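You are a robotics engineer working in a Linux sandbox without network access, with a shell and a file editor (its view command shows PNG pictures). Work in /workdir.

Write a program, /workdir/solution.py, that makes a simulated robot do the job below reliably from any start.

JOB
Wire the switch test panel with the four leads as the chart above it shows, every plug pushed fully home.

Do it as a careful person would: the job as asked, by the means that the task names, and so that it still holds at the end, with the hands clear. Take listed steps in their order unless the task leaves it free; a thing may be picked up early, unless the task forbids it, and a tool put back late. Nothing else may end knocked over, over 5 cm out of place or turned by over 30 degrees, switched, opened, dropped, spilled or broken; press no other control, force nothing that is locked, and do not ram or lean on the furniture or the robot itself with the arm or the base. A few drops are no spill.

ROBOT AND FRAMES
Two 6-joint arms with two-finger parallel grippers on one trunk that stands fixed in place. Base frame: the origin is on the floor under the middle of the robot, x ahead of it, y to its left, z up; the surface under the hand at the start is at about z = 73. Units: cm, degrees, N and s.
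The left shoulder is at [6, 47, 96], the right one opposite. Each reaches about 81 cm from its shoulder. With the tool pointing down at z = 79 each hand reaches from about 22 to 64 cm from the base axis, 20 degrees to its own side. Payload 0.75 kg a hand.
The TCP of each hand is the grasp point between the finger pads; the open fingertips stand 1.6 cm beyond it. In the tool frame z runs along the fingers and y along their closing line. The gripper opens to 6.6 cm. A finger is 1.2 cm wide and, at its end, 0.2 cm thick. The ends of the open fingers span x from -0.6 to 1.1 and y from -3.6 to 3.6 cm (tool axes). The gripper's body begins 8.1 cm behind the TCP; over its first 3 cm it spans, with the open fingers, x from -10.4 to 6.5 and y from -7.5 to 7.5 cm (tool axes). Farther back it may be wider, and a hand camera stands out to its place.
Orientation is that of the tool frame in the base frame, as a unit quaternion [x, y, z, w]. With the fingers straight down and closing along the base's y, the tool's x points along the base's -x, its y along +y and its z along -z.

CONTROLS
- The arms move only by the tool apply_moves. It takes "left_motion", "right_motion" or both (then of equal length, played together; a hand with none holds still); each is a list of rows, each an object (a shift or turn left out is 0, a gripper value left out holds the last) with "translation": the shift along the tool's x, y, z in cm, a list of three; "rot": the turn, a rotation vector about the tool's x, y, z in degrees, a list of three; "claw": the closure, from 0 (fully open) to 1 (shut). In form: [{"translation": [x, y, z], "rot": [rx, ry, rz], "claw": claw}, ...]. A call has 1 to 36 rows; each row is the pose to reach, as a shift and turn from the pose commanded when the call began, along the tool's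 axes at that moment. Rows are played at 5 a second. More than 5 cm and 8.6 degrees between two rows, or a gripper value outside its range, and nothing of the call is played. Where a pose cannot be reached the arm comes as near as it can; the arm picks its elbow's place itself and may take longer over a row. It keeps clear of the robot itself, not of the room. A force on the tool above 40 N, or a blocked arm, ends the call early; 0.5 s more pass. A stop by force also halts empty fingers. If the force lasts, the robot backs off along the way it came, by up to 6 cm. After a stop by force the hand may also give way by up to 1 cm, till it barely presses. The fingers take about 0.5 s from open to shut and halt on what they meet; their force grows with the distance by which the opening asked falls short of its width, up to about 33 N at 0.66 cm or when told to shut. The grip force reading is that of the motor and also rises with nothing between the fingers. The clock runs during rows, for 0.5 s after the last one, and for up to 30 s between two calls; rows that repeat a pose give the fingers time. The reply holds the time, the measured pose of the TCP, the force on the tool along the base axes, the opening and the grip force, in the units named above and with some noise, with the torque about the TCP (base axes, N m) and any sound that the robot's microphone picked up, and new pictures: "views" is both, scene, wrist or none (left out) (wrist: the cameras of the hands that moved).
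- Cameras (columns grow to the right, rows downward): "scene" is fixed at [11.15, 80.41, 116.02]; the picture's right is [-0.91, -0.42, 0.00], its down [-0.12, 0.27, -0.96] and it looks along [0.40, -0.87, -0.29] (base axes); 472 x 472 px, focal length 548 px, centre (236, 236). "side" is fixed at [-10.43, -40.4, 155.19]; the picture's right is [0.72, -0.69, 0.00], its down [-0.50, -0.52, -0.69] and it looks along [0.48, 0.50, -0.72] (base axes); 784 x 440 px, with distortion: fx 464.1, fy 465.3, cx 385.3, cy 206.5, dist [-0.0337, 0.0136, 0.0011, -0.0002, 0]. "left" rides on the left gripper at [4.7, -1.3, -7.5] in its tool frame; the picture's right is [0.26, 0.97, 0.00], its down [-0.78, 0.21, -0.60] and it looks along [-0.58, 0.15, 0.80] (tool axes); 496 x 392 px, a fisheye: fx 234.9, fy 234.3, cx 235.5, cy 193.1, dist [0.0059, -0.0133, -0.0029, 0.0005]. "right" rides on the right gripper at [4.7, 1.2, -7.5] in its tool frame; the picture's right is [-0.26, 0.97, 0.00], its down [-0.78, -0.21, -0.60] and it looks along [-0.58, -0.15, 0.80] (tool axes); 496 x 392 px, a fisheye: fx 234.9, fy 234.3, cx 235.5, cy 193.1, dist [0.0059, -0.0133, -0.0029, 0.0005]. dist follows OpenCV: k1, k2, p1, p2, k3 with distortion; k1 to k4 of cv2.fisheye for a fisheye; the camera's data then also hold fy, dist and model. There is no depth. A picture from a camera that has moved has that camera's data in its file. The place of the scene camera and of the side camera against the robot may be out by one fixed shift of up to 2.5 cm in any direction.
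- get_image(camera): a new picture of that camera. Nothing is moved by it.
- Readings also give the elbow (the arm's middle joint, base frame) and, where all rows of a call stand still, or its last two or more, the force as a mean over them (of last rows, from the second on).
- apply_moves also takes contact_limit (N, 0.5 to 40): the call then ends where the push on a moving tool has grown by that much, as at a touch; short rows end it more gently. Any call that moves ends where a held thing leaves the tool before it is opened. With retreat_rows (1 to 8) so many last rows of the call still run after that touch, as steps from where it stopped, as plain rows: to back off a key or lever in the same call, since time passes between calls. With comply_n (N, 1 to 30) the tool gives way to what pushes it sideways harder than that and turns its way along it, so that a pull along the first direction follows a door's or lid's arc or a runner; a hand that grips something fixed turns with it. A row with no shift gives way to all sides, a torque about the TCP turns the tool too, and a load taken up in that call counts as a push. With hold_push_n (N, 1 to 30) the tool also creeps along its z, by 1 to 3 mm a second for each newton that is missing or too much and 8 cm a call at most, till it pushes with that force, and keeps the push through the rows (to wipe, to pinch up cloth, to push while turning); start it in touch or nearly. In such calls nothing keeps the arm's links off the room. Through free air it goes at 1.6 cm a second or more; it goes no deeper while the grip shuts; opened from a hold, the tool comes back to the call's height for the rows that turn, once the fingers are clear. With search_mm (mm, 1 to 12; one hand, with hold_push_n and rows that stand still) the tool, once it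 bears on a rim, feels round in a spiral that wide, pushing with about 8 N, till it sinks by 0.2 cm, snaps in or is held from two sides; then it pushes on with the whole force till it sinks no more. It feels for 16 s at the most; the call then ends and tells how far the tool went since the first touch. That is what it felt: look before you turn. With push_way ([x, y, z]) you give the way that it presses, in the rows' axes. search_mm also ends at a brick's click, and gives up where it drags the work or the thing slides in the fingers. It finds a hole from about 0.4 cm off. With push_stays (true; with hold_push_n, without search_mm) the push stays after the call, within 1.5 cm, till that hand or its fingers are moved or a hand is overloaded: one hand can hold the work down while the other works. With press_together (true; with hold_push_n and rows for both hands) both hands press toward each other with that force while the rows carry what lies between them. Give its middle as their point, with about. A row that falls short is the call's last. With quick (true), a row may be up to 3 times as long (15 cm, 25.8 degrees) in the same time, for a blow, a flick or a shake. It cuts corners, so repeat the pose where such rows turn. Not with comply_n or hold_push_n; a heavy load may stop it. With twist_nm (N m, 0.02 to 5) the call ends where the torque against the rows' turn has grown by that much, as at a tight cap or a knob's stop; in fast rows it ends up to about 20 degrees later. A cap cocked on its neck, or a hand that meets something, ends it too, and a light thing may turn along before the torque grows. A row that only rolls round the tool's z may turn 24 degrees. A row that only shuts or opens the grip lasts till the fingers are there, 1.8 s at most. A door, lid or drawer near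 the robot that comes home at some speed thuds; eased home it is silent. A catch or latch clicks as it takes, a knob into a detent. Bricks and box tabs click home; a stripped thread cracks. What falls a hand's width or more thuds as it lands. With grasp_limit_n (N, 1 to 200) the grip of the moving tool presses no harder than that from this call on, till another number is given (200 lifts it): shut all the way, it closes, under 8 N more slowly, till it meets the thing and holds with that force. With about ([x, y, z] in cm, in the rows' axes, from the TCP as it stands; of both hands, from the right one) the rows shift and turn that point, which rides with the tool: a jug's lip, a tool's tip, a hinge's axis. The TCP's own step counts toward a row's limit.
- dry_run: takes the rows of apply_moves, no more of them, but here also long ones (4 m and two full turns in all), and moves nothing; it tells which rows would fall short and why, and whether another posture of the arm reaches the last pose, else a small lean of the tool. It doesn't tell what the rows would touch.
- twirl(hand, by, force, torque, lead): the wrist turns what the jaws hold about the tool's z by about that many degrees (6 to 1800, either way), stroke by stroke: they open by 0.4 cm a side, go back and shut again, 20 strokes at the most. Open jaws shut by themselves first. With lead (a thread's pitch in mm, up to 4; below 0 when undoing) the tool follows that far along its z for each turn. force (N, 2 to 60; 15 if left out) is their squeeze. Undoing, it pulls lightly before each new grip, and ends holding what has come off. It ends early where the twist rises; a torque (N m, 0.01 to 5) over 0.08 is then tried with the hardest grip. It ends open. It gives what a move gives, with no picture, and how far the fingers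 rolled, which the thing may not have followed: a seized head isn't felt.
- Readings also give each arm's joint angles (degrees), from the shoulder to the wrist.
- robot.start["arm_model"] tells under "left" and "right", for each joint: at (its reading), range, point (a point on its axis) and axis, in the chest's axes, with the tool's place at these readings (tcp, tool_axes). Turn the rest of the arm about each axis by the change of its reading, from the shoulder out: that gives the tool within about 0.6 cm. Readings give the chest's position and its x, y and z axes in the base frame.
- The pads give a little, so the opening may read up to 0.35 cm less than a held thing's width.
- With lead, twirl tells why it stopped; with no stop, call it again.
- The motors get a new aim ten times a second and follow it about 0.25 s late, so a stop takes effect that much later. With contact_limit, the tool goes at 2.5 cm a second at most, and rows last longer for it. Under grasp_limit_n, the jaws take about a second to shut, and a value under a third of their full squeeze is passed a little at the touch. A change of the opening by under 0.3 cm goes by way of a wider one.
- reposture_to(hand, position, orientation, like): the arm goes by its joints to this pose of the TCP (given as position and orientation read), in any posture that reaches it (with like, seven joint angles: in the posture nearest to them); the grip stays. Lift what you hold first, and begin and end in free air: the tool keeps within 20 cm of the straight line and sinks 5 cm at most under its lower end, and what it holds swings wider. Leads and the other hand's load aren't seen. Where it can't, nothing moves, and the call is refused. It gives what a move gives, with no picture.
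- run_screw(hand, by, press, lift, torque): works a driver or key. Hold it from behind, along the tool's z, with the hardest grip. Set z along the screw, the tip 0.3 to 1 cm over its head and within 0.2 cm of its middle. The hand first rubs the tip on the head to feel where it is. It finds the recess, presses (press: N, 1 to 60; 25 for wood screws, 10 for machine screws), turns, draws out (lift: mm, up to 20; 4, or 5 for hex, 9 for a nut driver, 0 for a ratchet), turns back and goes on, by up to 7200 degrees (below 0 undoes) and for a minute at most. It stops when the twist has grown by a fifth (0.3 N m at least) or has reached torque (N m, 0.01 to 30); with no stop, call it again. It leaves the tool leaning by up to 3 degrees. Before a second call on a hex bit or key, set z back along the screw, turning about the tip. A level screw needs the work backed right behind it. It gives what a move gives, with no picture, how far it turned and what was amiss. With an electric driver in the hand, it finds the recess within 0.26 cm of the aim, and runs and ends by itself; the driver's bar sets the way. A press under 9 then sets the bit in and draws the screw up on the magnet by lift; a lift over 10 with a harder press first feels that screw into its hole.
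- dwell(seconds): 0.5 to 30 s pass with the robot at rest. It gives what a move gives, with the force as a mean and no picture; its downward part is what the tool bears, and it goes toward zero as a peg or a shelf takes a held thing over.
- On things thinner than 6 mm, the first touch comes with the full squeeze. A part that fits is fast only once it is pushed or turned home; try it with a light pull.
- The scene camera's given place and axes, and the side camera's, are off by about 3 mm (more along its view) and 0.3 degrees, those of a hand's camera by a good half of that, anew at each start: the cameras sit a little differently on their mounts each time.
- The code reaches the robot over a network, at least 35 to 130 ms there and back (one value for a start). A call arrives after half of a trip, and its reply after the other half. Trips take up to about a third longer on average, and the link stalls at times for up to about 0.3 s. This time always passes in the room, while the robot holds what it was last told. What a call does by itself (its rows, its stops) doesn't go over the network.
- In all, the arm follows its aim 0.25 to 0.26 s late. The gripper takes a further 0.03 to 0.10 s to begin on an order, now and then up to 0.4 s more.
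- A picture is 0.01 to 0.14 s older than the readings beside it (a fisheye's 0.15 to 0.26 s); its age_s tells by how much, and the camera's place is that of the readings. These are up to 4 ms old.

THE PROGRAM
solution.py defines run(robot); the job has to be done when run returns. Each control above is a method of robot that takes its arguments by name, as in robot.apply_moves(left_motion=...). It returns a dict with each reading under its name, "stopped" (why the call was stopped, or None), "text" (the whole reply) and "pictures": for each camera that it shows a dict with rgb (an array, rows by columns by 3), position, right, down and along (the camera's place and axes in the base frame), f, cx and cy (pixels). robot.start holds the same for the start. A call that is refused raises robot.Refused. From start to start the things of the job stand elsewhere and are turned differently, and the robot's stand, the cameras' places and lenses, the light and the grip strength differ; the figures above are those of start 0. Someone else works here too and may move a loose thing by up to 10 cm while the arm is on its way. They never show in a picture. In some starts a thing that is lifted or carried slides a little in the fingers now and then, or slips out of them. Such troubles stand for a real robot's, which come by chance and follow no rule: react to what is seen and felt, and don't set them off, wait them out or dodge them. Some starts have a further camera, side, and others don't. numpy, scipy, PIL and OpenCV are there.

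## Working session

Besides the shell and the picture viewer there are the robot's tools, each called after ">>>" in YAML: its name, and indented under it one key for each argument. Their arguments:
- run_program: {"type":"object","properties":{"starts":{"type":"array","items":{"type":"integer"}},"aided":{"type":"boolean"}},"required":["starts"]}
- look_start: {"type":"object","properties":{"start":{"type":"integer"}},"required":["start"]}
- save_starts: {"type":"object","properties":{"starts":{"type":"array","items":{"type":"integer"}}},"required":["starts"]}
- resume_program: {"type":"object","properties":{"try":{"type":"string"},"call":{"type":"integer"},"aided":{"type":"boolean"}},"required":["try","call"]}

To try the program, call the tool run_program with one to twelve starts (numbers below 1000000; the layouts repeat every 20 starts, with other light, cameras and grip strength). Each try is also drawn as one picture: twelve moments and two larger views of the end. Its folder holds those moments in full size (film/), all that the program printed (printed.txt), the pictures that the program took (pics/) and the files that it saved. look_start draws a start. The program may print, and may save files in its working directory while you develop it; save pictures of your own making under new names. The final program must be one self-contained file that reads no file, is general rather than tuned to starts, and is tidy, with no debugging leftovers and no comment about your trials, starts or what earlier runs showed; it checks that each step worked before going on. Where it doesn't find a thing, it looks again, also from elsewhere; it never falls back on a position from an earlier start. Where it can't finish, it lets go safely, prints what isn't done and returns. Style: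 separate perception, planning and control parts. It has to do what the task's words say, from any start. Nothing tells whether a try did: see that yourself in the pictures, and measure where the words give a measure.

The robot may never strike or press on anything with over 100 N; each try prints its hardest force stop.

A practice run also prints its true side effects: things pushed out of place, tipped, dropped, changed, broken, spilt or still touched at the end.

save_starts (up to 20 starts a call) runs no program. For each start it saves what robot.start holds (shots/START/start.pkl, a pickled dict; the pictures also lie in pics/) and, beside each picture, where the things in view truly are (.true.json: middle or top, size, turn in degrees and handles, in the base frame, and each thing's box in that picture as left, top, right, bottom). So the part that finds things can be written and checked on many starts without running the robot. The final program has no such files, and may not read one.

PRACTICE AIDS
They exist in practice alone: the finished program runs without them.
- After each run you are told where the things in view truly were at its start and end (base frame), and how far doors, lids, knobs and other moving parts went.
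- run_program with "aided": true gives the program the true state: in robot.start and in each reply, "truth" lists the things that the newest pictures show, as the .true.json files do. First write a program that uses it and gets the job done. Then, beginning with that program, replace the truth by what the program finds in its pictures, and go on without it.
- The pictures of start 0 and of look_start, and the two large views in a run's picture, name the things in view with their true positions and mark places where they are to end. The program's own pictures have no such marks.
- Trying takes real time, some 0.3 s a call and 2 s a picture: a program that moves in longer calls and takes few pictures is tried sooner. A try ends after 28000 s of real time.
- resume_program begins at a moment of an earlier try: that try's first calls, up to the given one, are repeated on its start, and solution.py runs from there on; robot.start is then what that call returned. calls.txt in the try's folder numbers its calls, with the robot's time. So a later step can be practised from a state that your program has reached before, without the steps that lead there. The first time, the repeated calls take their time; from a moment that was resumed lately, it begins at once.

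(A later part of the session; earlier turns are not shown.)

View /workdir/runs/018_start55/film.png

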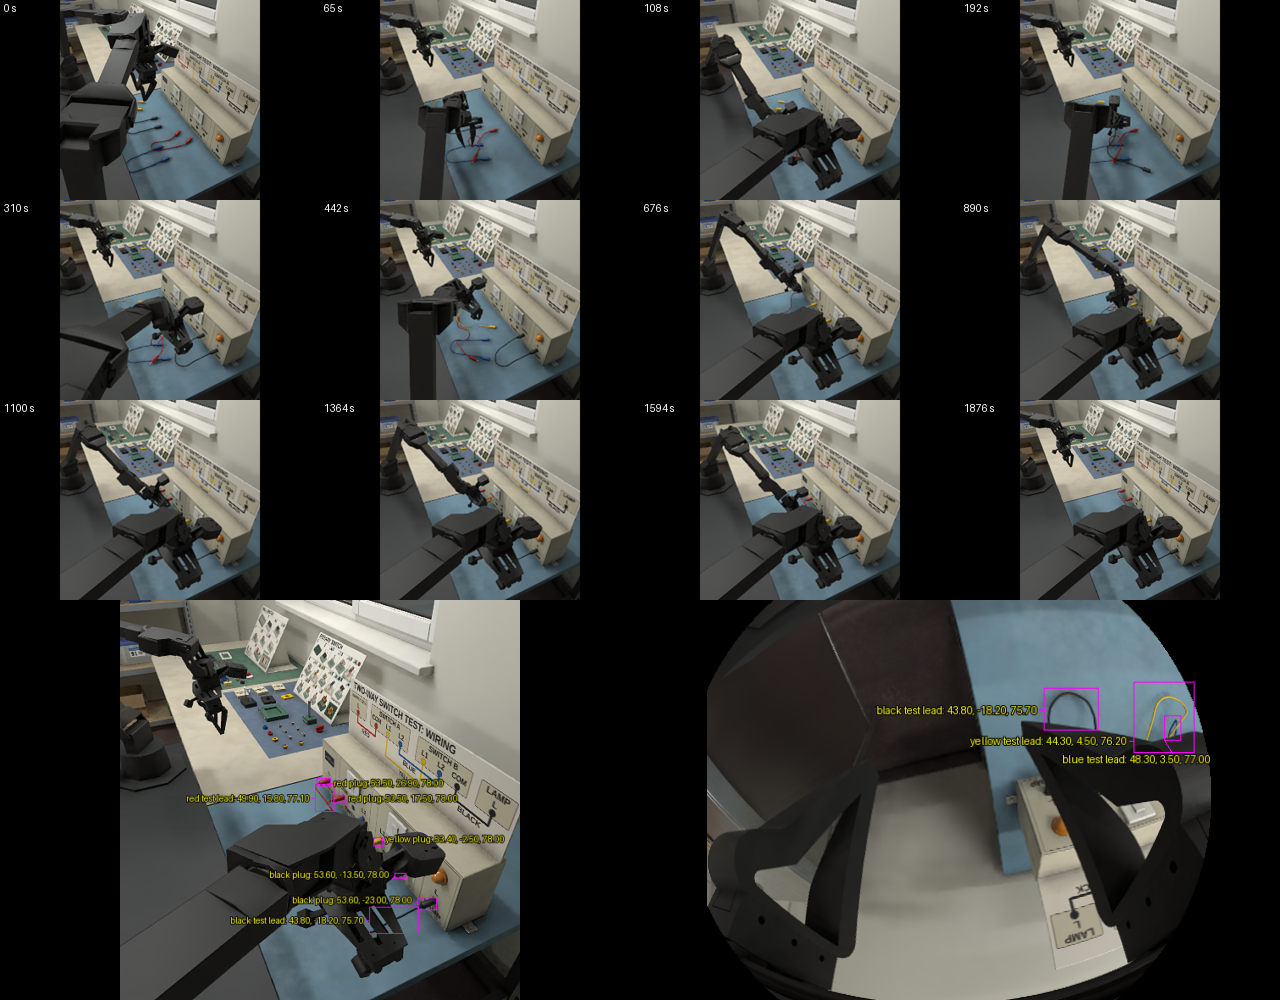

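```bash
cd /workdir && wc -l src/*.py && cat src/40_arm.py src/41_hand.py
```

```text
   151 src/10_geometry.py
    66 src/11_model.py
   277 src/20_panel.py
   198 src/21_plugs.py
   167 src/22_survey.py
    53 src/23_calibration.py
   105 src/30_kinematics.py
   150 src/31_room.py
   454 src/32_moves.py
   155 src/40_arm.py
   133 src/41_hand.py
   223 src/42_handling.py
   202 src/50_job.py
  2334 total
# ======================================================================================
# Control: one soft arm
# ======================================================================================

FULL_OPENING = 6.6
MOST_ROWS = 36
END_TOLERANCE = np.repeat([4.0, 10.0], 3)


class Setback(Exception):
    """A step didn't work out; the job looks afresh and goes on."""


# A fit that breaks down on an odd picture is a setback too.
SETBACKS = (Setback, ArithmeticError, LookupError, ValueError, cv2.error)


class Friction:
    """Each joint trails its command by a dead band; this learns the bands and leads the command by them."""

    # How the middle and the half width of each band grow with each cm that the wrist reaches out.
    BY_REACH = np.array([[0.0, 0.0], [-0.04, 0.019], [0.018, 0.0], [0.0, 0.0], [-0.012, 0.0], [0.0, 0.0]])

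    def __init__(self, kinematics):
        self.kinematics = kinematics
        self.usual = np.array([[0.0, 0.14], [-0.48, 1.05], [0.05, 0.43], [0.0, 0.18], [-0.15, 0.2], [0.0, 0.15]])
        self.doubt = np.array([np.diag([0.15, 0.2 * half]) ** 2 for _, half in self.usual])

    def band(self, q):
        """The middle and the half width of each joint's band at a posture."""
        reach = np.linalg.norm((self.kinematics.links(q)[1] - self.kinematics.shoulder)[:2])
        return (self.usual + self.BY_REACH * (reach - 45.0)).T

    def lead(self, q, lag, change):
        middle, half = self.band(q)
        wanted = np.clip(lag + 25.0 * change, middle - half, middle + half)
        return np.where(np.abs(change) > 0.004, wanted, lag)

    def learn(self, q, lag, way, distance):
        """Take in the lags after a free move; `way` is +1 or -1 for the joints that were sliding at its end."""
        middle, half = self.band(q)
        for joint, (usual, doubt) in enumerate(zip(self.usual, self.doubt)):
            doubt += np.diag([0.005, 0.0005]) ** 2 * (1.0 + distance) ** 2
            if way[joint]:
                effect = np.array([1.0, way[joint]])
                gain = doubt @ effect / (effect @ doubt @ effect + (0.15 if joint < 3 else 0.25) ** 2)
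                usual += gain * (lag[joint] - middle[joint] - way[joint] * half[joint])
                usual[1] = max(usual[1], 0.05)
                doubt -= np.outer(gain, effect @ doubt)


class Arm:
    """Sends rows to one arm and keeps track of its readings and of the pose last commanded."""

    def __init__(self, robot, side):
        self.robot, self.side = robot, side
        self.kinematics = Kinematics(robot.start["arm_model"][side], np.array(robot.start["chest position"]))
        self.friction = Friction(self.kinematics)
        self.take(robot.start)
        self.command = self.tool

    def take(self, reply):
        side = self.side
        self.reply = reply
        self.tool = Pose(reply[f"{side}_position"], Rotation.from_quat(reply[f"{side}_orientation"]).as_matrix())
        joints = np.array(reply[f"{side}_joint angles"])[USED_JOINTS]
        exact = self.kinematics.nearest(self.tool, joints)
        self.q = exact if exact is not None and np.abs(exact - joints).max() < 1.5 else joints
        self.opening = reply[f"{side}_width"]

    def send(self, poses, opening=None, **options):
        """Play commanded poses as one call.  True if all of them were played."""
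        rows = []
        for pose in in_short_steps(self.command, poses):
            step = self.command.step_to(pose)
            rows.append({"translation": step[:3].tolist(), "rot": step[3:].tolist()})
            if opening is not None:
                rows[-1]["claw"] = float(np.clip(1.0 - opening / FULL_OPENING, 0.0, 1.0))
        try:
            self.take(self.robot.apply_moves(**{f"{self.side}_motion": rows}, **options))
        except self.robot.Refused as refusal:
            raise Setback(f"the {self.side} arm refused a move: {refusal}") from refusal
        astray = "out of reach" in self.reply["text"] and np.linalg.norm(self.tool.step_to(poses[-1]) / END_TOLERANCE) > 1.0
        whole = not self.reply["stopped"] and not astray
        self.command = poses[-1] if whole else self.tool
        return whole

    def lag(self):
        commanded = self.kinematics.nearest(self.command, self.q)
        return np.zeros(6) if commanded is None else np.clip(commanded - self.q, -4.0, 4.0)

    def follow(self, path, pace=3.0, opening=None, **options):
        """Go through a list of postures at up to `pace` cm a row.  True if nothing stopped the arm."""
        start, before, lag = self.q, self.q, self.lag()
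        slid, poses, last_q = np.zeros(6), [self.command], self.q
        for index, q in enumerate(path):
            change, before = q - before, q
            slid = np.where(slid * change < 0.0, 0.0, slid) + change
            lag = self.friction.lead(q, lag, change)
            pose = self.kinematics.tool(q + lag)
            step = poses[-1].step_to(pose)
            if (index == len(path) - 1 or np.linalg.norm(step[:3]) > pace - 1.0 or np.linalg.norm(step[3:]) > 4.0
                    or np.abs(q - last_q).max() > 8.0):
                poses += in_short_steps(poses[-1], [pose], pace)
                last_q = q
        poses = poses[1:] + [poses[-1]] * 2
        for first in range(0, len(poses), MOST_ROWS):
            final = first + MOST_ROWS >= len(poses)
            if not self.send(poses[first:first + MOST_ROWS], opening, **(options if final else {})):
                return False
        moved = (np.abs(slid) > 0.3) & (np.abs(self.q - path[-1]) < 0.7 * np.abs(slid))
        self.friction.learn(self.q, self.lag(), np.sign(slid) * moved, np.linalg.norm((self.q - start)[:3]))
        return True

    def grip(self, opening, **options):
        return self.send([self.command] * 3, opening, **options)

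    def relax(self):
        """Command the joints to where they are, so that they push on nothing."""
        self.send([self.kinematics.tool(self.q + self.friction.band(self.q)[0])] * 2)


def in_short_steps(start, poses, pace=4.5):
    """The poses, with more between them where they are too far apart for one row."""
    rows = []
    for last, pose in zip([start] + poses, poses):
        step = last.step_to(pose)
        pieces = int(max(np.linalg.norm(step[:3]) / pace, np.linalg.norm(step[3:]) / 8.0)) + 1
        rows += [last.nudged(step * k / pieces) for k in range(1, pieces + 1)]
    return rows


class Creep:
    """Fine steps of an arm: each joint is led by the lag with which it last slid that way."""

    LEAST = np.array([0.04, 0.05, 0.06, 0.1, 0.1, 0.2])

    def __init__(self, arm):
        self.arm = arm
        middle, half = arm.friction.band(arm.q)
        lag = arm.lag()
        self.edges = np.array([np.minimum(middle - 0.9 * half, lag), np.maximum(middle + 0.9 * half, lag)])

    def lead(self, change):
        """The lags that make the joints slide by `change`; those that are to stay keep theirs."""
        return np.where(np.abs(change) > self.LEAST, self.edges[(change > 0.0).astype(int), np.arange(6)], self.arm.lag() - change)

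    def step(self, q, **options):
        arm, change = self.arm, q - self.arm.q
        whole = arm.send([arm.kinematics.tool(q + self.lead(change))], **options)
        ends = (change > 0.0).astype(int), np.arange(6)
        self.edges[ends] += 0.6 * (np.abs(change) > self.LEAST) * np.clip(arm.lag() - self.edges[ends], -0.6, 0.6)
        return whole


GRIPPED = (0.95, 1.42)


@dataclass
class Load:
    """A plug in the hand: its pose in the tool frame as it was taken and as it was last seen.

    `tether` is where its cable comes from, and `anchor` is the same if that end can't give way.
    """
    colour: str
    taken: Pose
    hold: Pose
    tether: np.ndarray = None
    anchor: np.ndarray = None
    by_cable: bool = False


class Hand(Arm):
    """An arm with its camera.  Its poses are true ones in the panel frame, kept right by what it sees."""

    def __init__(self, robot, side, scene):
        super().__init__(robot, side)
        self.scene, self.calibration, self.partner = scene, None, None
        self.first_view = View(robot.start["pictures"][side])
        self.mount = self.tool.inverse() @ self.first_view.reported
        self.residual, self.mat, self.view, self.fix = Pose(), None, None, None
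        self.plug, self.load = None, None

    def model(self):
        model = self.calibration.model(self.side)
        model.tip = model.tip @ self.residual @ self.mount.inverse()
        return model

    def pose(self):
        return self.model().tool(self.q)

    def held(self):
        return self.pose() @ self.load.hold

    def balls(self):
        return arm_balls(self.model(), self.q, hand_balls(self.opening))

    def picture(self):
        if self.side not in self.reply["pictures"]:
            self.send([self.command] * 2, views="wrist")
        self.view = View(self.reply["pictures"][self.side])
        mask_own_hand(self.view, self.mount, self.opening)
        return self.view

    def look(self):
        """Take the picture, place it against the panel, and bring the calibration and the load up to date."""
        view, calibration = self.picture(), self.calibration
        view.pose, covariance = calibration.predict(self.side, self.q)
        mask_balls(view, self.partner.balls() + [0.0, 0.0, 0.0, 0.8])
        if self.load is not None:
            mask_plug(view, view.pose @ self.mount.inverse() @ self.load.hold)
        self.fix = fit_camera(view, view.pose, 4.0 * covariance + spread(0.3, 0.7), self.scene.filled)
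        self.residual = Pose()
        if self.fix.good():
            calibration.update(self.side, self.q, self.fix)
            expected = calibration.model(self.side).tool(self.q)
            slack = spread(0.06, 0.15)
            step = slack @ np.linalg.solve(slack + self.fix.covariance, expected.step_to(self.fix.pose))
            self.residual = Pose().nudged(step)
        tool = self.pose()
        view.pose = tool @ self.mount
        mat = mat_colour(view)
        self.mat = self.mat if mat is None else mat
        view.maps = colour_maps(view, self.mat)
        if self.load is not None and not self.load.by_cable:
            seen = held_plug(view, self.mount, self.opening, self.load.colour, tool @ self.load.taken, tool @ self.load.hold)
            self.load.hold = tool.inverse() @ seen.pose
        return view

    def router(self, opening=None, laden=True):
        others = np.vstack([self.scene.balls(self.plug), self.partner.balls() + [0.0, 0.0, 0.0, 1.5]])
        load = (self.load.hold, self.load.anchor) if laden and self.load is not None else ()
        return Router(self.model(), others, opening or self.opening, *load)

    def check(self, whole):
        """Raise a setback unless the last call ran to its end with the load still in the fingers."""
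        if self.load is not None and not self.load.by_cable and self.opening < GRIPPED[0]:
            raise Setback(f"the {self.load.colour} plug slipped out of the fingers")
        if not whole:
            raise Setback(f"the {self.side} arm didn't get there ({self.reply['stopped'] or 'out of reach'})")

    def go(self, path, look, **options):
        if path is None:
            raise Setback(f"the {self.side} arm has no safe way")
        self.check(self.follow(path, **({"views": "wrist"} if look else {}), **options))
        return self.look() if look else None

    def travel(self, tool, like=None, opening=None, look=True):
        """Go to a pose through free air, in the posture nearest to `like` if that is given."""
        router = self.router(max(opening or 0.0, self.opening))
        goals = router.postures(tool, 2.0)
        if like is not None:
            goals = sorted(goals, key=lambda q: np.abs(q - like).sum())[:1]
        return self.go(router.far_way(self.q, goals), look, opening=opening, pace=3.5)

    def carry(self, goals):
        """Take the load to the first of some postures that it can be taken to; returns which one that was."""
        router, tether = self.router(), self.load.tether
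        for index, goal in enumerate(goals):
            if path := router.far_way(self.q, [goal]) if tether is None else router.lofty_way(self.q, goal, tether):
                self.go(path, look=True, pace=2.5)
                return index
        raise Setback(f"the {self.side} arm has no safe way for the {self.load.colour} plug")

    def slide(self, tool, look=True):
        """Go straight to a pose near the work."""
        return self.go(self.router(laden=False).close_way(self.q, tool, margin=-0.2), look, pace=2.0)

    def posture_for(self, tool, point):
        """The posture that brings a point of the tool frame to where `tool` has it; a slight turn is let be."""
        model = self.model()
        now = model.tool(self.q)
        twist = now.step_to(tool)[3:]
        turned = now.nudged(np.r_[0.0, 0.0, 0.0, twist * ramp(np.linalg.norm(twist), 0.8, 3.0)])
        q = model.nearest(turned.shifted(tool.out(point) - turned.out(point)), self.q)
        if q is None:
            raise Setback(f"the {self.side} arm can't reach that far")
        return q

    def settle(self, tool, tolerance):
        """Creep until the fingertips are within `tolerance` of where the pose has them, a few steps at most."""
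        creep, tips = Creep(self), np.array([0.3, 0.0, 1.2])
        for _ in range(4):
            if np.linalg.norm(self.pose().out(tips) - tool.out(tips)) < tolerance:
                break
            self.check(creep.step(self.posture_for(tool, tips)))
```

```bash
cd /workdir && cat src/42_handling.py
```

```text
# ======================================================================================
# Control: taking, laying down and plugging in
# ======================================================================================

JOINT_STIFFNESS = np.array([130.0, 125.0, 220.0, 60.0, 120.0, 20.0])  # N m per radian
MOST_PUSH, MOST_PUSH_OUTSIDE, MOST_SIDE_PUSH, MOST_READ_FORCE = 19.0, 11.5, 6.0, 33.0
# Where the pin is tried against the socket's middle, one place after the other: (up, left).
PROBES = [(0.0, 0.0), (0.0, 0.0), (-0.22, 0.0), (0.22, 0.0), (0.0, 0.22), (0.0, -0.22), (-0.45, 0.0), (0.45, 0.0)]
PRESSING_HOLD = grip_pose(*PUSHING_GRIPS[0][:2]).inverse()


def follow_plug(view, colour, plug):
    """The plug's place from a new, nearer picture."""
    seen = fit_plug(view, view.maps[colour], plug.pose, plug.covariance + drift(0.07, 1.0))
    if fit_score(view, view.maps[colour], seen.pose) < 0.35:
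        raise Setback(f"the {colour} plug is no longer where it was")
    return seen


def confirm_plug(views, colour, plug):
    """The plug's place from the survey and the last picture, unless that shows it to have been moved."""
    view, image = views[-1], views[-1].maps[colour]
    plug = follow_plug(view, colour, joint_sighting(views, colour, plug.pose))
    fresh = plug_at(view, image, plug.middle)
    if fresh.score < fit_score(view, image, plug.pose) + 0.12:
        return plug
    if abs(wrap(fresh.yaw - plug.yaw)) > 15.0 or np.linalg.norm(fresh.middle - plug.middle) > 1.3:
        raise Setback(f"the {colour} plug has been moved")
    return fresh


def take(hand, move):
    """Pick a plug off the mat and lift it."""
    scene, grip, colour, plug = hand.scene, move.grip, move.colour, move.plug
    hand.plug = plug
    view = hand.travel(grip.on(plug).shifted(grip.rise), grip.hover, grip.opening)
    if view_weight(view, plug.pose) > 0.0 or not grip.by_cable:
        plug = confirm_plug(scene.views + [view], colour, plug)
    for shift, tolerance in ((0.3 * grip.rise, 0.15 * grip.opening - 0.1), (0.2 * UP, 0.3)):
        view = hand.slide(grip.on(plug).shifted(shift))
        plug = plug if grip.by_cable else follow_plug(view, colour, plug)
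        hand.settle(grip.on(plug).shifted(shift if shift[2] > 1.0 else 0.0), tolerance)
    # A fingertip that drags on the mat stops the fingers, and the stop eases the hand off it.
    hand.check(hand.grip(0.0) or hand.grip(0.0))
    if not grip.by_cable and not GRIPPED[0] < hand.opening < GRIPPED[1] + 0.5 * grip.fouled:
        raise Setback(f"the fingers closed to {hand.opening:.1f} cm on the {colour} plug")
    tool = hand.pose()
    hold = grip.tool.inverse() if grip.by_cable else squared(tool.inverse() @ resting(plug.pose))
    tether = next((end.out(CABLE_ROOT) for end in scene.ends(colour, without=move.plug) if not grip.by_cable), None)
    hand.load = Load(colour, hold, hold, tether, scene.anchor(colour), grip.by_cable)
    hand.slide(tool.shifted((0.4 if grip.by_cable else 0.7) * grip.rise))


def squared(hold):
    """A plug's pose in the tool frame once the pads have closed on its flanks."""
    along = unit(hold.R[:, 0] * [1.0, 0.0, 1.0])
    left = np.array([0.0, np.sign(hold.R[1, 1]), 0.0])
    axes = np.column_stack([along, left, np.cross(along, left)])
    return Pose(hold.out(PLUG_MIDDLE) * [1.0, 0.0, 1.0] - axes @ PLUG_MIDDLE, axes)


def let_go(hand, opening=RELEASING):
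    hand.grip(opening)
    hand.load = None


def touching_mat(tool, hold):
    """The tool raised or lowered until the lowest corner of the plug or of the fingers is just off the mat."""
    corners = np.vstack([FINGER[0], hold.out(PLUG_BODY), hold.out(PLUG_PIN)])
    return tool.shifted((0.1 - tool.out(corners)[:, 2].min()) * UP)


def lay_down(hand, spot):
    tool, router = spot @ hand.load.taken.inverse(), hand.router(RELEASING, laden=False)
    ways = [router.model.line(q, tool.shifted((3.5 if hand.load.by_cable else 5.0) * UP)) for q in router.postures(tool, 2.0)]
    hand.carry(sorted((way[-1] for way in ways if way), key=lambda q: np.abs(q - hand.q).sum()))
    hand.slide(touching_mat(tool, hand.load.hold), look=False)
    let_go(hand)
    hand.slide(hand.pose().shifted(6.0 * UP), look=False)


def line_up(hand, home):
    """Creep the held plug along the axis of the pose `home` until a picture shows its pin right before the hole."""
    creep, fresh = Creep(hand), False
    for steps in range(14):
        tip = hand.held().out(PIN_TIP)
        gap, miss = -tip[0], np.linalg.norm((tip - home.p)[1:])
        if fresh and 0.1 < gap < 0.65 and miss < 0.08 + 0.01 * steps:
            break
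        goal = max(gap - 0.35, min(gap - 0.05, 0.45), 0.3)
        tool = home.shifted([-PIN_LENGTH - goal, 0.0, 0.0]) @ hand.load.hold.inverse()
        fresh = goal < 0.65
        hand.check(creep.step(hand.posture_for(tool, hand.load.hold.out(PIN_TIP)), **({"views": "wrist"} if fresh else {})))
        if fresh:
            hand.look()
    return creep


def push(hand, home, creep):
    """Push the held plug along the axis of the pose `home`, in short steps.  True if it was heard to snap in.

    The joints are led by their friction and by the force that they are to give.  That grows while the plug
    lags; inside the hole it also keeps the hand on its line, for the plug would jam if it swung in the fingers.
    """
    model, hold = hand.model(), hand.load.hold

    def tip():
        return (model.tool(hand.q) @ hold).out(PIN_TIP)

    def heard_snap():
        return "snap" in hand.reply["text"] and tip()[0] > 0.5

    start, first = model.tool(hand.q), tip()
    ahead = hand.posture_for(start.shifted([0.3, 0.0, 0.0]), np.zeros(3)) - hand.q
    lag = creep.lead(ahead) + ahead * (np.abs(ahead) <= creep.LEAST)
    force, steer, line, snapped, stuck = np.zeros(3), np.zeros(3), first, False, 0
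    for _ in range(50):
        depth = tip()[0]
        inside, stride = depth > 0.5, 0.25 if 0.3 < depth < 0.9 else 0.15
        q = model.nearest(start.shifted(np.r_[depth + stride, home.p[1:]] - first + steer), hand.q)
        if q is None or depth > PIN_LENGTH + 1.0 or stuck > (6 if inside else 0):
            break
        give = np.degrees(np.degrees(force @ model.slopes(hand.q, tip()) / 100.0) / JOINT_STIFFNESS)
        whole = hand.send([hand.kinematics.tool(q + lag + give)])
        if snapped:
            break
        snapped = heard_snap()
        strained = np.linalg.norm(hand.reply[f"{hand.side}_wrist_force"]) > MOST_READ_FORCE
        if not whole or hand.opening < GRIPPED[0] or snapped and strained:
            break
        most = force[0] if strained else MOST_PUSH if inside else MOST_PUSH_OUTSIDE
        wanted = force[0] + np.clip((depth + stride - tip()[0]) / 0.08, -2.0, 2.0) * (1.0 if inside else 0.7)
        force[0], stuck = np.clip(wanted, 0.0, most), stuck + (wanted > most)
        if inside:
            off = (line - tip())[1:]
            force[1:] += np.clip((off - np.clip(off, -0.04, 0.04)) / 0.07, -1.5, 1.5)
            force[1:] = np.clip(force[1:], -MOST_SIDE_PUSH, MOST_SIDE_PUSH)
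        else:
            steer[1:] = np.clip(steer[1:] + 0.6 * (home.p - tip())[1:], -0.7, 0.7)
            line = tip()
    hand.relax()
    return snapped or heard_snap()


def press_home(hand, colour, socket, roll, gap):
    """With the open hand near a plug that stands `gap` out of its socket: take hold of it and push."""
    tool = at_socket(socket, roll, -gap) @ PRESSING_HOLD.inverse()
    hand.slide(tool)
    hand.settle(tool, 0.12)
    shut = hand.grip(0.0) or hand.grip(0.0)
    hand.load = Load(colour, PRESSING_HOLD, PRESSING_HOLD)
    hand.check(shut)
    return push(hand, hand.held(), Creep(hand))


def leave(hand, socket, roll, home):
    """Let go of a plug in its socket and draw the hand away."""
    away = entry_poses(socket, roll)[2] @ hand.load.hold.inverse()
    (hand.scene.doubtful.discard if home else hand.scene.doubtful.add)(socket)
    let_go(hand)
    hand.slide(away, look=False)
    hand.scene.filled.add(socket)


def plug_in(hand, socket):
    """Carry the held plug to a socket, push it home and leave it there."""
    load = hand.load
    entries = socket_entries(hand.router(RELEASING, laden=False), load.hold, socket)
    entries.sort(key=lambda entry: entry[0] + np.abs(entry[2] - hand.q)[3:].sum() / 200.0)
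    roll = entries[hand.carry([q for _, _, q in entries])][1]
    hand.scene.served.add(socket)
    for rise, aside in PROBES:
        slip = load.taken.step_to(load.hold)
        if np.linalg.norm(slip[:3]) > 0.9 or abs(slip[4]) > 14.0:
            raise Setback(f"the {load.colour} plug has slid in the fingers")
        home = at_socket(socket, roll, 0.0, rise, aside)
        # A black plug is first shown to the camera against the bare panel under the socket.
        hand.slide(home @ Pose([-PIN_LENGTH - 1.4, 0.0, -0.8 * (load.colour == "black")]) @ load.hold.inverse())
        if push(hand, home, line_up(hand, home)):
            return leave(hand, socket, roll, True)
        hand.check(True)
        hand.look()
        if (gap := -hand.held().p[0]) < 0.55:
            let_go(hand)
            return leave(hand, socket, roll, press_home(hand, load.colour, socket, roll, max(gap, 0.0)))
    raise Setback(f"the {load.colour} plug didn't go in")


def push_again(hand, colour, socket, gap, entry):
    """Go to a plug that may not be home, and push it."""
    _, roll, q = entry
    hand.plug = None
    hand.travel(entry_poses(socket, roll)[2] @ PRESSING_HOLD.inverse(), q, RELEASING)
    press_home(hand, colour, socket, roll, gap)
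    leave(hand, socket, roll, True)


def withdraw(hand):
    """Get a hand out from between the plugs, by the first straight way that is open."""
    back = -hand.pose().R[:, 2] * [1.0, 1.0, 0.0]
    for shift in (5.0 * UP + 3.0 * back, 5.0 * UP, [-4.0, 0.0, 4.0], [-4.0, 0.0, 0.5]):
        path = hand.router(laden=False).close_way(hand.q, hand.pose().shifted(shift))
        if path is not None:
            return hand.follow(path, pace=2.0)
    return False


def put_back(hand, spot):
    """After a setback: lay what the hand still holds on the spot, or else on the mat below, and withdraw."""
    if hand.load is not None and hand.opening > 0.15:
        with contextlib.suppress(Setback):
            hand.slide(hand.pose().shifted([min(-4.0 - hand.held().out(PIN_TIP)[0], 0.0), 0.0, 0.0]), look=False)
            lay_down(hand, spot)
            return
    if hand.load is not None and hand.opening > 0.15 and hand.held().out(PIN_TIP)[0] < 0.0:
        path = hand.router(laden=False).close_way(hand.q, touching_mat(hand.pose(), hand.load.hold))
        if path is not None:
            hand.follow(path, pace=2.0)
    let_go(hand, max(hand.opening, RELEASING))
    if hand.pose().p[2] < 10.0:
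        withdraw(hand)
```

```bash
cd /workdir && cat src/50_job.py; cat build.sh; cat tmp/hook.py
```

```text
# ======================================================================================
# The job
# ======================================================================================

# Places of the left hand, mirrored for the right one, as (x, y, z, yaw, tilt).
FIRST_LOOKS = [(30.0, 16.0, 97.0, 0.0, 28.0), (28.0, 8.0, 99.0, 0.0, 24.0), (28.0, 24.0, 97.0, -15.0, 28.0),
               (32.0, 14.0, 101.0, 15.0, 20.0)]  # base frame
ASIDE = (27.0, 36.0, 99.0, 0.0, 10.0)  # base frame
POSTS = [(-24.0, 9.0, 20.0, 0.0, 18.0), (-20.0, 27.0, 22.0, 0.0, 24.0)]  # panel frame
MORE_POSTS = [(-19.0, 3.0, 15.0, -15.0, 25.0), (-17.0, 19.0, 16.0, 0.0, 8.0), (-25.0, 17.0, 18.0, 0.0, -10.0),
              (-18.0, 33.0, 18.0, 0.0, 10.0)]  # panel frame
MOST_ROUNDS, MOST_IDLE_ROUNDS, MOST_PUSHES = 80, 3, 4


def place_for(side, place):
    x, y, z, yaw, tilt = place
    way = 1.0 if side == "left" else -1.0
    return Pose([x, way * y, z], tool_axes(way * yaw, tilt))


class Job:
    def __init__(self, robot):
        self.scene, self.history, self.pushed_again = Scene(), [], []
        self.hands = {side: Hand(robot, side, self.scene) for side in SIDES}
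        left, right = self.hands.values()
        left.partner, right.partner = right, left

    def find_panel(self):
        """Let each hand look until it sees the panel, and start the calibration from that."""
        fixes = {}
        for side, hand in self.hands.items():
            for place in FIRST_LOOKS:
                path = hand.kinematics.line(hand.q, place_for(side, place))
                if path is None or not hand.follow(path, opening=FULL_OPENING, views="wrist"):
                    continue
                view = hand.picture()
                hand.mount, _ = fit_mount([hand.first_view, view], hand.mount, FULL_OPENING)
                mask_own_hand(view, hand.mount, FULL_OPENING)
                if fix := search_panel(view):
                    fixes[side] = fix
                    break
            else:
                raise Setback(f"the {side} hand's camera can't find the panel")
        calibration = Calibration({side: hand.kinematics for side, hand in self.hands.items()},
                                  {side: hand.mount for side, hand in self.hands.items()},
                                  self.hands["left"].view.reported @ fixes["left"].pose.inverse())
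        for side, hand in self.hands.items():
            hand.calibration = calibration
            calibration.update(side, hand.q, fixes[side])
        self.scene.views = [hand.look() for hand in self.hands.values()]

    def visit(self, hand, tool, look=True):
        """Send an empty hand to a pose; if there is no way, it draws back and tries once more."""
        for _ in range(2):
            try:
                view = hand.travel(tool, opening=FULL_OPENING, look=look)
                self.scene.views += [view] * look
                return
            except Setback:
                withdraw(hand)

    def step_aside(self, hand):
        tool = hand.model().base @ place_for(hand.side, ASIDE)
        if np.linalg.norm(hand.pose().p - tool.p) > 4.0:
            self.visit(hand, tool, look=False)

    def look_from(self, posts):
        """Each hand in turn visits those of the posts that it can reach."""
        for hand in sorted(self.hands.values(), key=lambda hand: hand.pose().p[2]):
            for post in posts:
                tool = place_for(hand.side, post)
                if hand.router(FULL_OPENING).can_stand(tool):
                    self.visit(hand, tool)
            self.step_aside(hand)

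    def read_scene(self):
        """Work out from the pictures which sockets are filled and where the other plugs lie.  True if all add up."""
        scene = self.scene
        scene.wiring = scene.wiring or read_chart(scene.views)
        if scene.wiring is None:
            return False
        sure, scene.proud = True, {}
        for colour in COLOURS:
            for socket in scene.served.intersection(scene.wiring[colour]):
                seen, gap = seated_plug(scene.views, colour, socket) or (None, 0.0)
                sure &= seen is not None and not 0.3 < seen < 0.8
                if seen is not None:
                    (scene.filled.add if seen > 0.55 else scene.filled.discard)(socket)
                if socket in scene.filled and (gap > 0.45 or socket in scene.doubtful):
                    scene.proud[socket] = max(gap, 0.0)
                    sure &= gap < 0.45
            count = len(scene.free_sockets(colour))
            scene.loose[colour] = locate_plugs(scene.views, colour, count, scene.loose[colour])
            sure &= sum(plug.score > 0.6 for plug in scene.loose[colour]) == count
        return sure

    def survey(self, thorough):
        """Bring the scene up to date, looking from more places if something is in doubt."""
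        self.look_from(POSTS)
        if thorough or not self.read_scene():
            self.look_from(MORE_POSTS)
            self.read_scene()
        if self.scene.wiring is None:
            raise Setback("the chart can't be read")

    def planner(self):
        return Planner({side: hand.model() for side, hand in self.hands.items()}, self.scene, self.history)

    def make(self, move):
        scene, hand = self.scene, self.hands[move.grip.side]
        self.history.append(move)
        scene.jostled = set(scene.filled)
        try:
            take(hand, move)
            if move.socket is None:
                lay_down(hand, move.spot)
            else:
                plug_in(hand, move.socket)
            move.worked = True
        except SETBACKS as setback:
            print(f"Trying again: {setback}.")
            put_back(hand, flat(move.plug.pose))
        scene.loose[move.colour] = []

    def seat(self, socket):
        """Push a plug that may not be home, with the arm that reaches it best."""
        scene = self.scene
        colour = next(colour for colour in COLOURS if socket in scene.wiring[colour])
        self.pushed_again.append(socket)
        scene.filled.discard(socket)
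        scene.jostled.discard(socket)
        planner = self.planner()
        options = [(entry, hand) for side, hand in self.hands.items()
                   for entry in planner.entries_with(side, PRESSING_HOLD.inverse(), socket)]
        if options:
            entry, hand = min(options, key=lambda option: option[0][0])
            try:
                self.step_aside(hand.partner)
                push_again(hand, colour, socket, scene.proud.get(socket, 0.0), entry)
            except SETBACKS as setback:
                print(f"Trying again: {setback}.")
                scene.jostled.add(socket)
                let_go(hand, max(hand.opening, RELEASING))
                withdraw(hand)
        scene.filled.add(socket)

    def advance(self, thorough):
        """Look, and do the next thing that is needed.  False if there was nothing that could be done.

        A tug can draw a plug out by less than the cameras show, so in the end the jostled ones get another push.
        """
        scene = self.scene
        if self.history:
            scene.views = []
        self.survey(thorough)
        due = scene.jostled.union(scene.proud) if len(scene.filled) == len(SOCKETS) else scene.proud
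        if sockets := [socket for socket in sorted(due) if self.pushed_again.count(socket) < MOST_PUSHES]:
            for socket in sockets:
                self.seat(socket)
        elif move := self.planner().next_move():
            self.make(move)
        return bool(sockets or move)

    def do(self):
        self.find_panel()
        idle = 0
        for _ in range(MOST_ROUNDS):
            try:
                idle = 0 if self.advance(thorough=idle > 0) else idle + 1
                if idle and len(self.scene.filled) == len(SOCKETS):
                    return
            except SETBACKS as setback:
                print(f"Trying again: {setback}.")
                idle += 1
            if idle >= MOST_IDLE_ROUNDS:
                raise Setback("no way was found to the remaining plugs")
        raise Setback("too many tries were needed")

    def clear_hands(self):
        for hand in self.hands.values():
            if hand.calibration is not None:
                with contextlib.suppress(*SETBACKS):
                    if hand.load is not None:
                        put_back(hand, flat(hand.held()))
                    self.step_aside(hand)

    def unfinished(self):
        scene = self.scene
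        if not scene.wiring:
            return ["no lead is plugged in"]
        return ([f"{len(scene.free_sockets(colour))} {colour} plug(s) not plugged in" for colour in COLOURS if scene.free_sockets(colour)]
                + [f"the plug in socket {socket + 1} from the left may not be fully home" for socket in scene.proud])


def run(robot):
    job = Job(robot)
    try:
        job.do()
    except SETBACKS as setback:
        print(f"Stopped: {setback}.")
    job.clear_hands()
    print("Not done: " + "; ".join(job.unfinished()) if job.unfinished() else "All four leads are plugged in as the chart shows.")
#!/bin/bash
# usage: build.sh [extra main file]
cd /workdir
cat src/[0-9]*.py > tmp/lib.py
if [ -n "$1" ]; then cat tmp/lib.py "$@" > solution.py; else cp tmp/lib.py solution.py; fi
python3 -m py_compile solution.py


# ---------------- development logging ----------------
import pickle,time,traceback,os
np.set_printoptions(precision=2,suppress=True,linewidth=200)
LOG=[]; NOTES=open('notes.txt','w'); TAG=['start']; JOB=[]; T0=time.time()
def note(*a): print('[%d]'%(len(LOG)),*a,file=NOTES,flush=True)
def rv(R): return Rotation.from_matrix(R).as_rotvec(degrees=True)
class Spy:
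    def __init__(s,robot): s._r=robot; s.start=robot.start; s.Refused=robot.Refused
    def apply_moves(s,**kw):
        r=s._r.apply_moves(**kw); side='left' if 'left_motion' in kw else 'right'
        LOG.append(dict(tag=TAG[0],side=side,truth=r.get('truth'),F=r[side+'_wrist_force'],w=r[side+'_width'],n=len(LOG)+1))
        extra=[l for l in r['text'].split('\n') if not l.startswith(('left_','right_','chest','clock','left joints','right joints','stops so far'))]
        if extra: note('   !',extra)
        return r
    def __getattr__(s,name): return getattr(s._r,name)
def wrapm(owner,name,before=None,after=None):
    f=owner[name] if isinstance(owner,dict) else getattr(owner,name)
    def g(*a,**k):
        if before: before(*a,**k)
        r=f(*a,**k)
        if after: after(r,*a,**k)
        return r
    if isinstance(owner,dict): owner[name]=g
    else: setattr(owner,name,g)
def tr(h,colour):
    T=Pose([round(h.calibration.state[0]/5)*5,round((h.calibration.state[1]-2)/5)*5+2,73])
    return [(T.into(t['centre']).round(2).tolist(),round(wrap(t['yaw']+90)),t['tilt']) for t in h.reply.get('truth') or [] if t['name']==colour+' plug']
CUR=[None]
def looked(v,h):
    P=lambda p:None if p is None else (p.p.copy(),p.R.copy())
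    LOG[-1].update(pic=h.reply['pictures'][h.side],pose=P(v.pose),mount=P(h.mount),mat=h.mat,hold=P(h.load and h.load.hold),taken=P(h.load and h.load.taken),fix=(h.fix.dots,h.fix.lines,h.fix.score),colour=CUR[0],filled=set(h.scene.filled),partner=h.partner.balls(),q=h.q.copy(),state=h.calibration.state.copy())
    if not h.fix.good() and TAG[0]!='take': note('   poor fix',TAG[0],h.fix.dots,h.fix.lines,round(h.fix.score))
    if h.load is not None:
        B=h.held(); t=min(tr(h,CUR[0]),key=lambda t:np.linalg.norm(t[0]-B.p),default=None)
        note('   inhand',h.load.taken.step_to(h.load.hold)[[0,2,4]],'tip',B.out([1.4,0,0]),*(['true-mid',t[0]-B.out([-1.4,0,0]),t[1:]] if t else []))
wrapm(Hand,'look',after=looked)
def settag(t): return lambda *a,**k: TAG.__setitem__(0,t)
G=globals()
SNAP=[]
def scene_note(r,j,*a,**k):
    s=j.scene
    note('SCENE t=%d sim=%d'%(time.time()-T0,max(h.reply['clock'] for h in j.hands.values())),len(s.views),'views',sorted(s.filled),s.proud or '',' '.join(c+':'+' '.join('(%.1f,%.1f,%.1f,%.0f|%.2f)'%(*p.middle,p.yaw,p.score) for p in ps) for c,ps in s.loose.items() if ps))
    LOG[-1].update(scene=dict(wiring=s.wiring,filled=set(s.filled),loose={c:[(p.pose.p,p.pose.R,p.covariance,p.score) for p in ps] for c,ps in s.loose.items()},nviews=len(s.views),models={k:(lambda m:(m.base.p,m.base.R,m.offsets,m.tip.p,m.tip.R))(h.model()) for k,h in j.hands.items()}))
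    if j.hands['left'].reply['clock']>SIMLIMIT: raise RuntimeError('time limit')
wrapm(Job,'survey',settag('survey'),scene_note)
def planned(m,p):
    if m is None: return note('MOVE none')
    CUR[0]=m.colour; z=m.grip.tool.R[:,2]
    note('MOVE t=%d'%(time.time()-T0),m.colour,m.plug.middle[:2],round(m.plug.yaw),m.grip.side,'tilt',round(np.degrees(np.arctan2(z[0],-z[2]))),'rev' if m.grip.tool.R[1,1]<0 else '','open',m.grip.opening,'FOULED'*int(m.grip.fouled),'CABLE'*m.grip.by_cable,'cost %.1f'%m.cost,'->',m.socket if m.spot is None else (m.spot.out(PLUG_MIDDLE)[:2],round(yaw_of(m.spot.R[:,0]))))
wrapm(Planner,'next_move',after=planned)
wrapm(G,'take',settag('take'),lambda r,h,m: note('  took',h.opening,m.grip.tool.inverse().step_to(h.load.taken)[[0,2,4]]))
wrapm(G,'follow_plug',after=lambda r,v,c,p: note('   plug',r.middle,round(r.yaw,1),round(r.score,2),round(fit_score(v,v.maps[c],r.pose),2)))
wrapm(G,'lay_down',settag('lay'))
wrapm(G,'plug_in',settag('in'))
wrapm(G,'push_again',lambda *a: (note('AGAIN',a[1:4]),CUR.__setitem__(0,a[1]),settag('again')()))
wrapm(G,'press_home',lambda *a: (note('  PRESS',a[1:]),TRACE.clear()))
TRACE=[]
def sent(r,h,*a,**k):
    if 'out of reach' in h.reply['text']: note('   short',r,h.lag())
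    LOG[-1].update(tool=(h.tool.p,h.tool.R),cmd=(h.command.p,h.command.R))
    if getattr(h,'load',None) is not None and TAG[0] in('in','again'): TRACE.append(h.held().out(PIN_TIP))
wrapm(Arm,'send',after=sent)
def trace(name,home):
    note('   '+name,' '.join('%.2f/%.2f/%.2f'%(t[0],*(t-home.p)[1:]) for t in TRACE).replace('0.','.')); TRACE.clear()
wrapm(G,'line_up',lambda *a: TRACE.__delitem__(slice(0,-1)),lambda r,h,home: trace('lined',home))
wrapm(G,'push',after=lambda r,h,home,c: (trace('pushed',home),note('  PUSH',r,'roll',rv(home.R)[0].round(),'q',h.q.round())))
wrapm(G,'put_back',lambda *a: (note('SETBACK',sys.exc_info()[1],'' if sys.exc_info()[0] is Setback else traceback.format_exc()),settag('recover')()))
wrapm(G,'withdraw',lambda *a: note('  withdraw',sys.exc_info()[1]))
import sys
SIMLIMIT=2600
_run=run
def run(robot):
    try: _run(Spy(robot))
    except Exception: note(traceback.format_exc()); print(traceback.format_exc()[-400:])
    finally: note('END t=%d'%(time.time()-T0)); pickle.dump(LOG,open('log.pkl','wb'))
```

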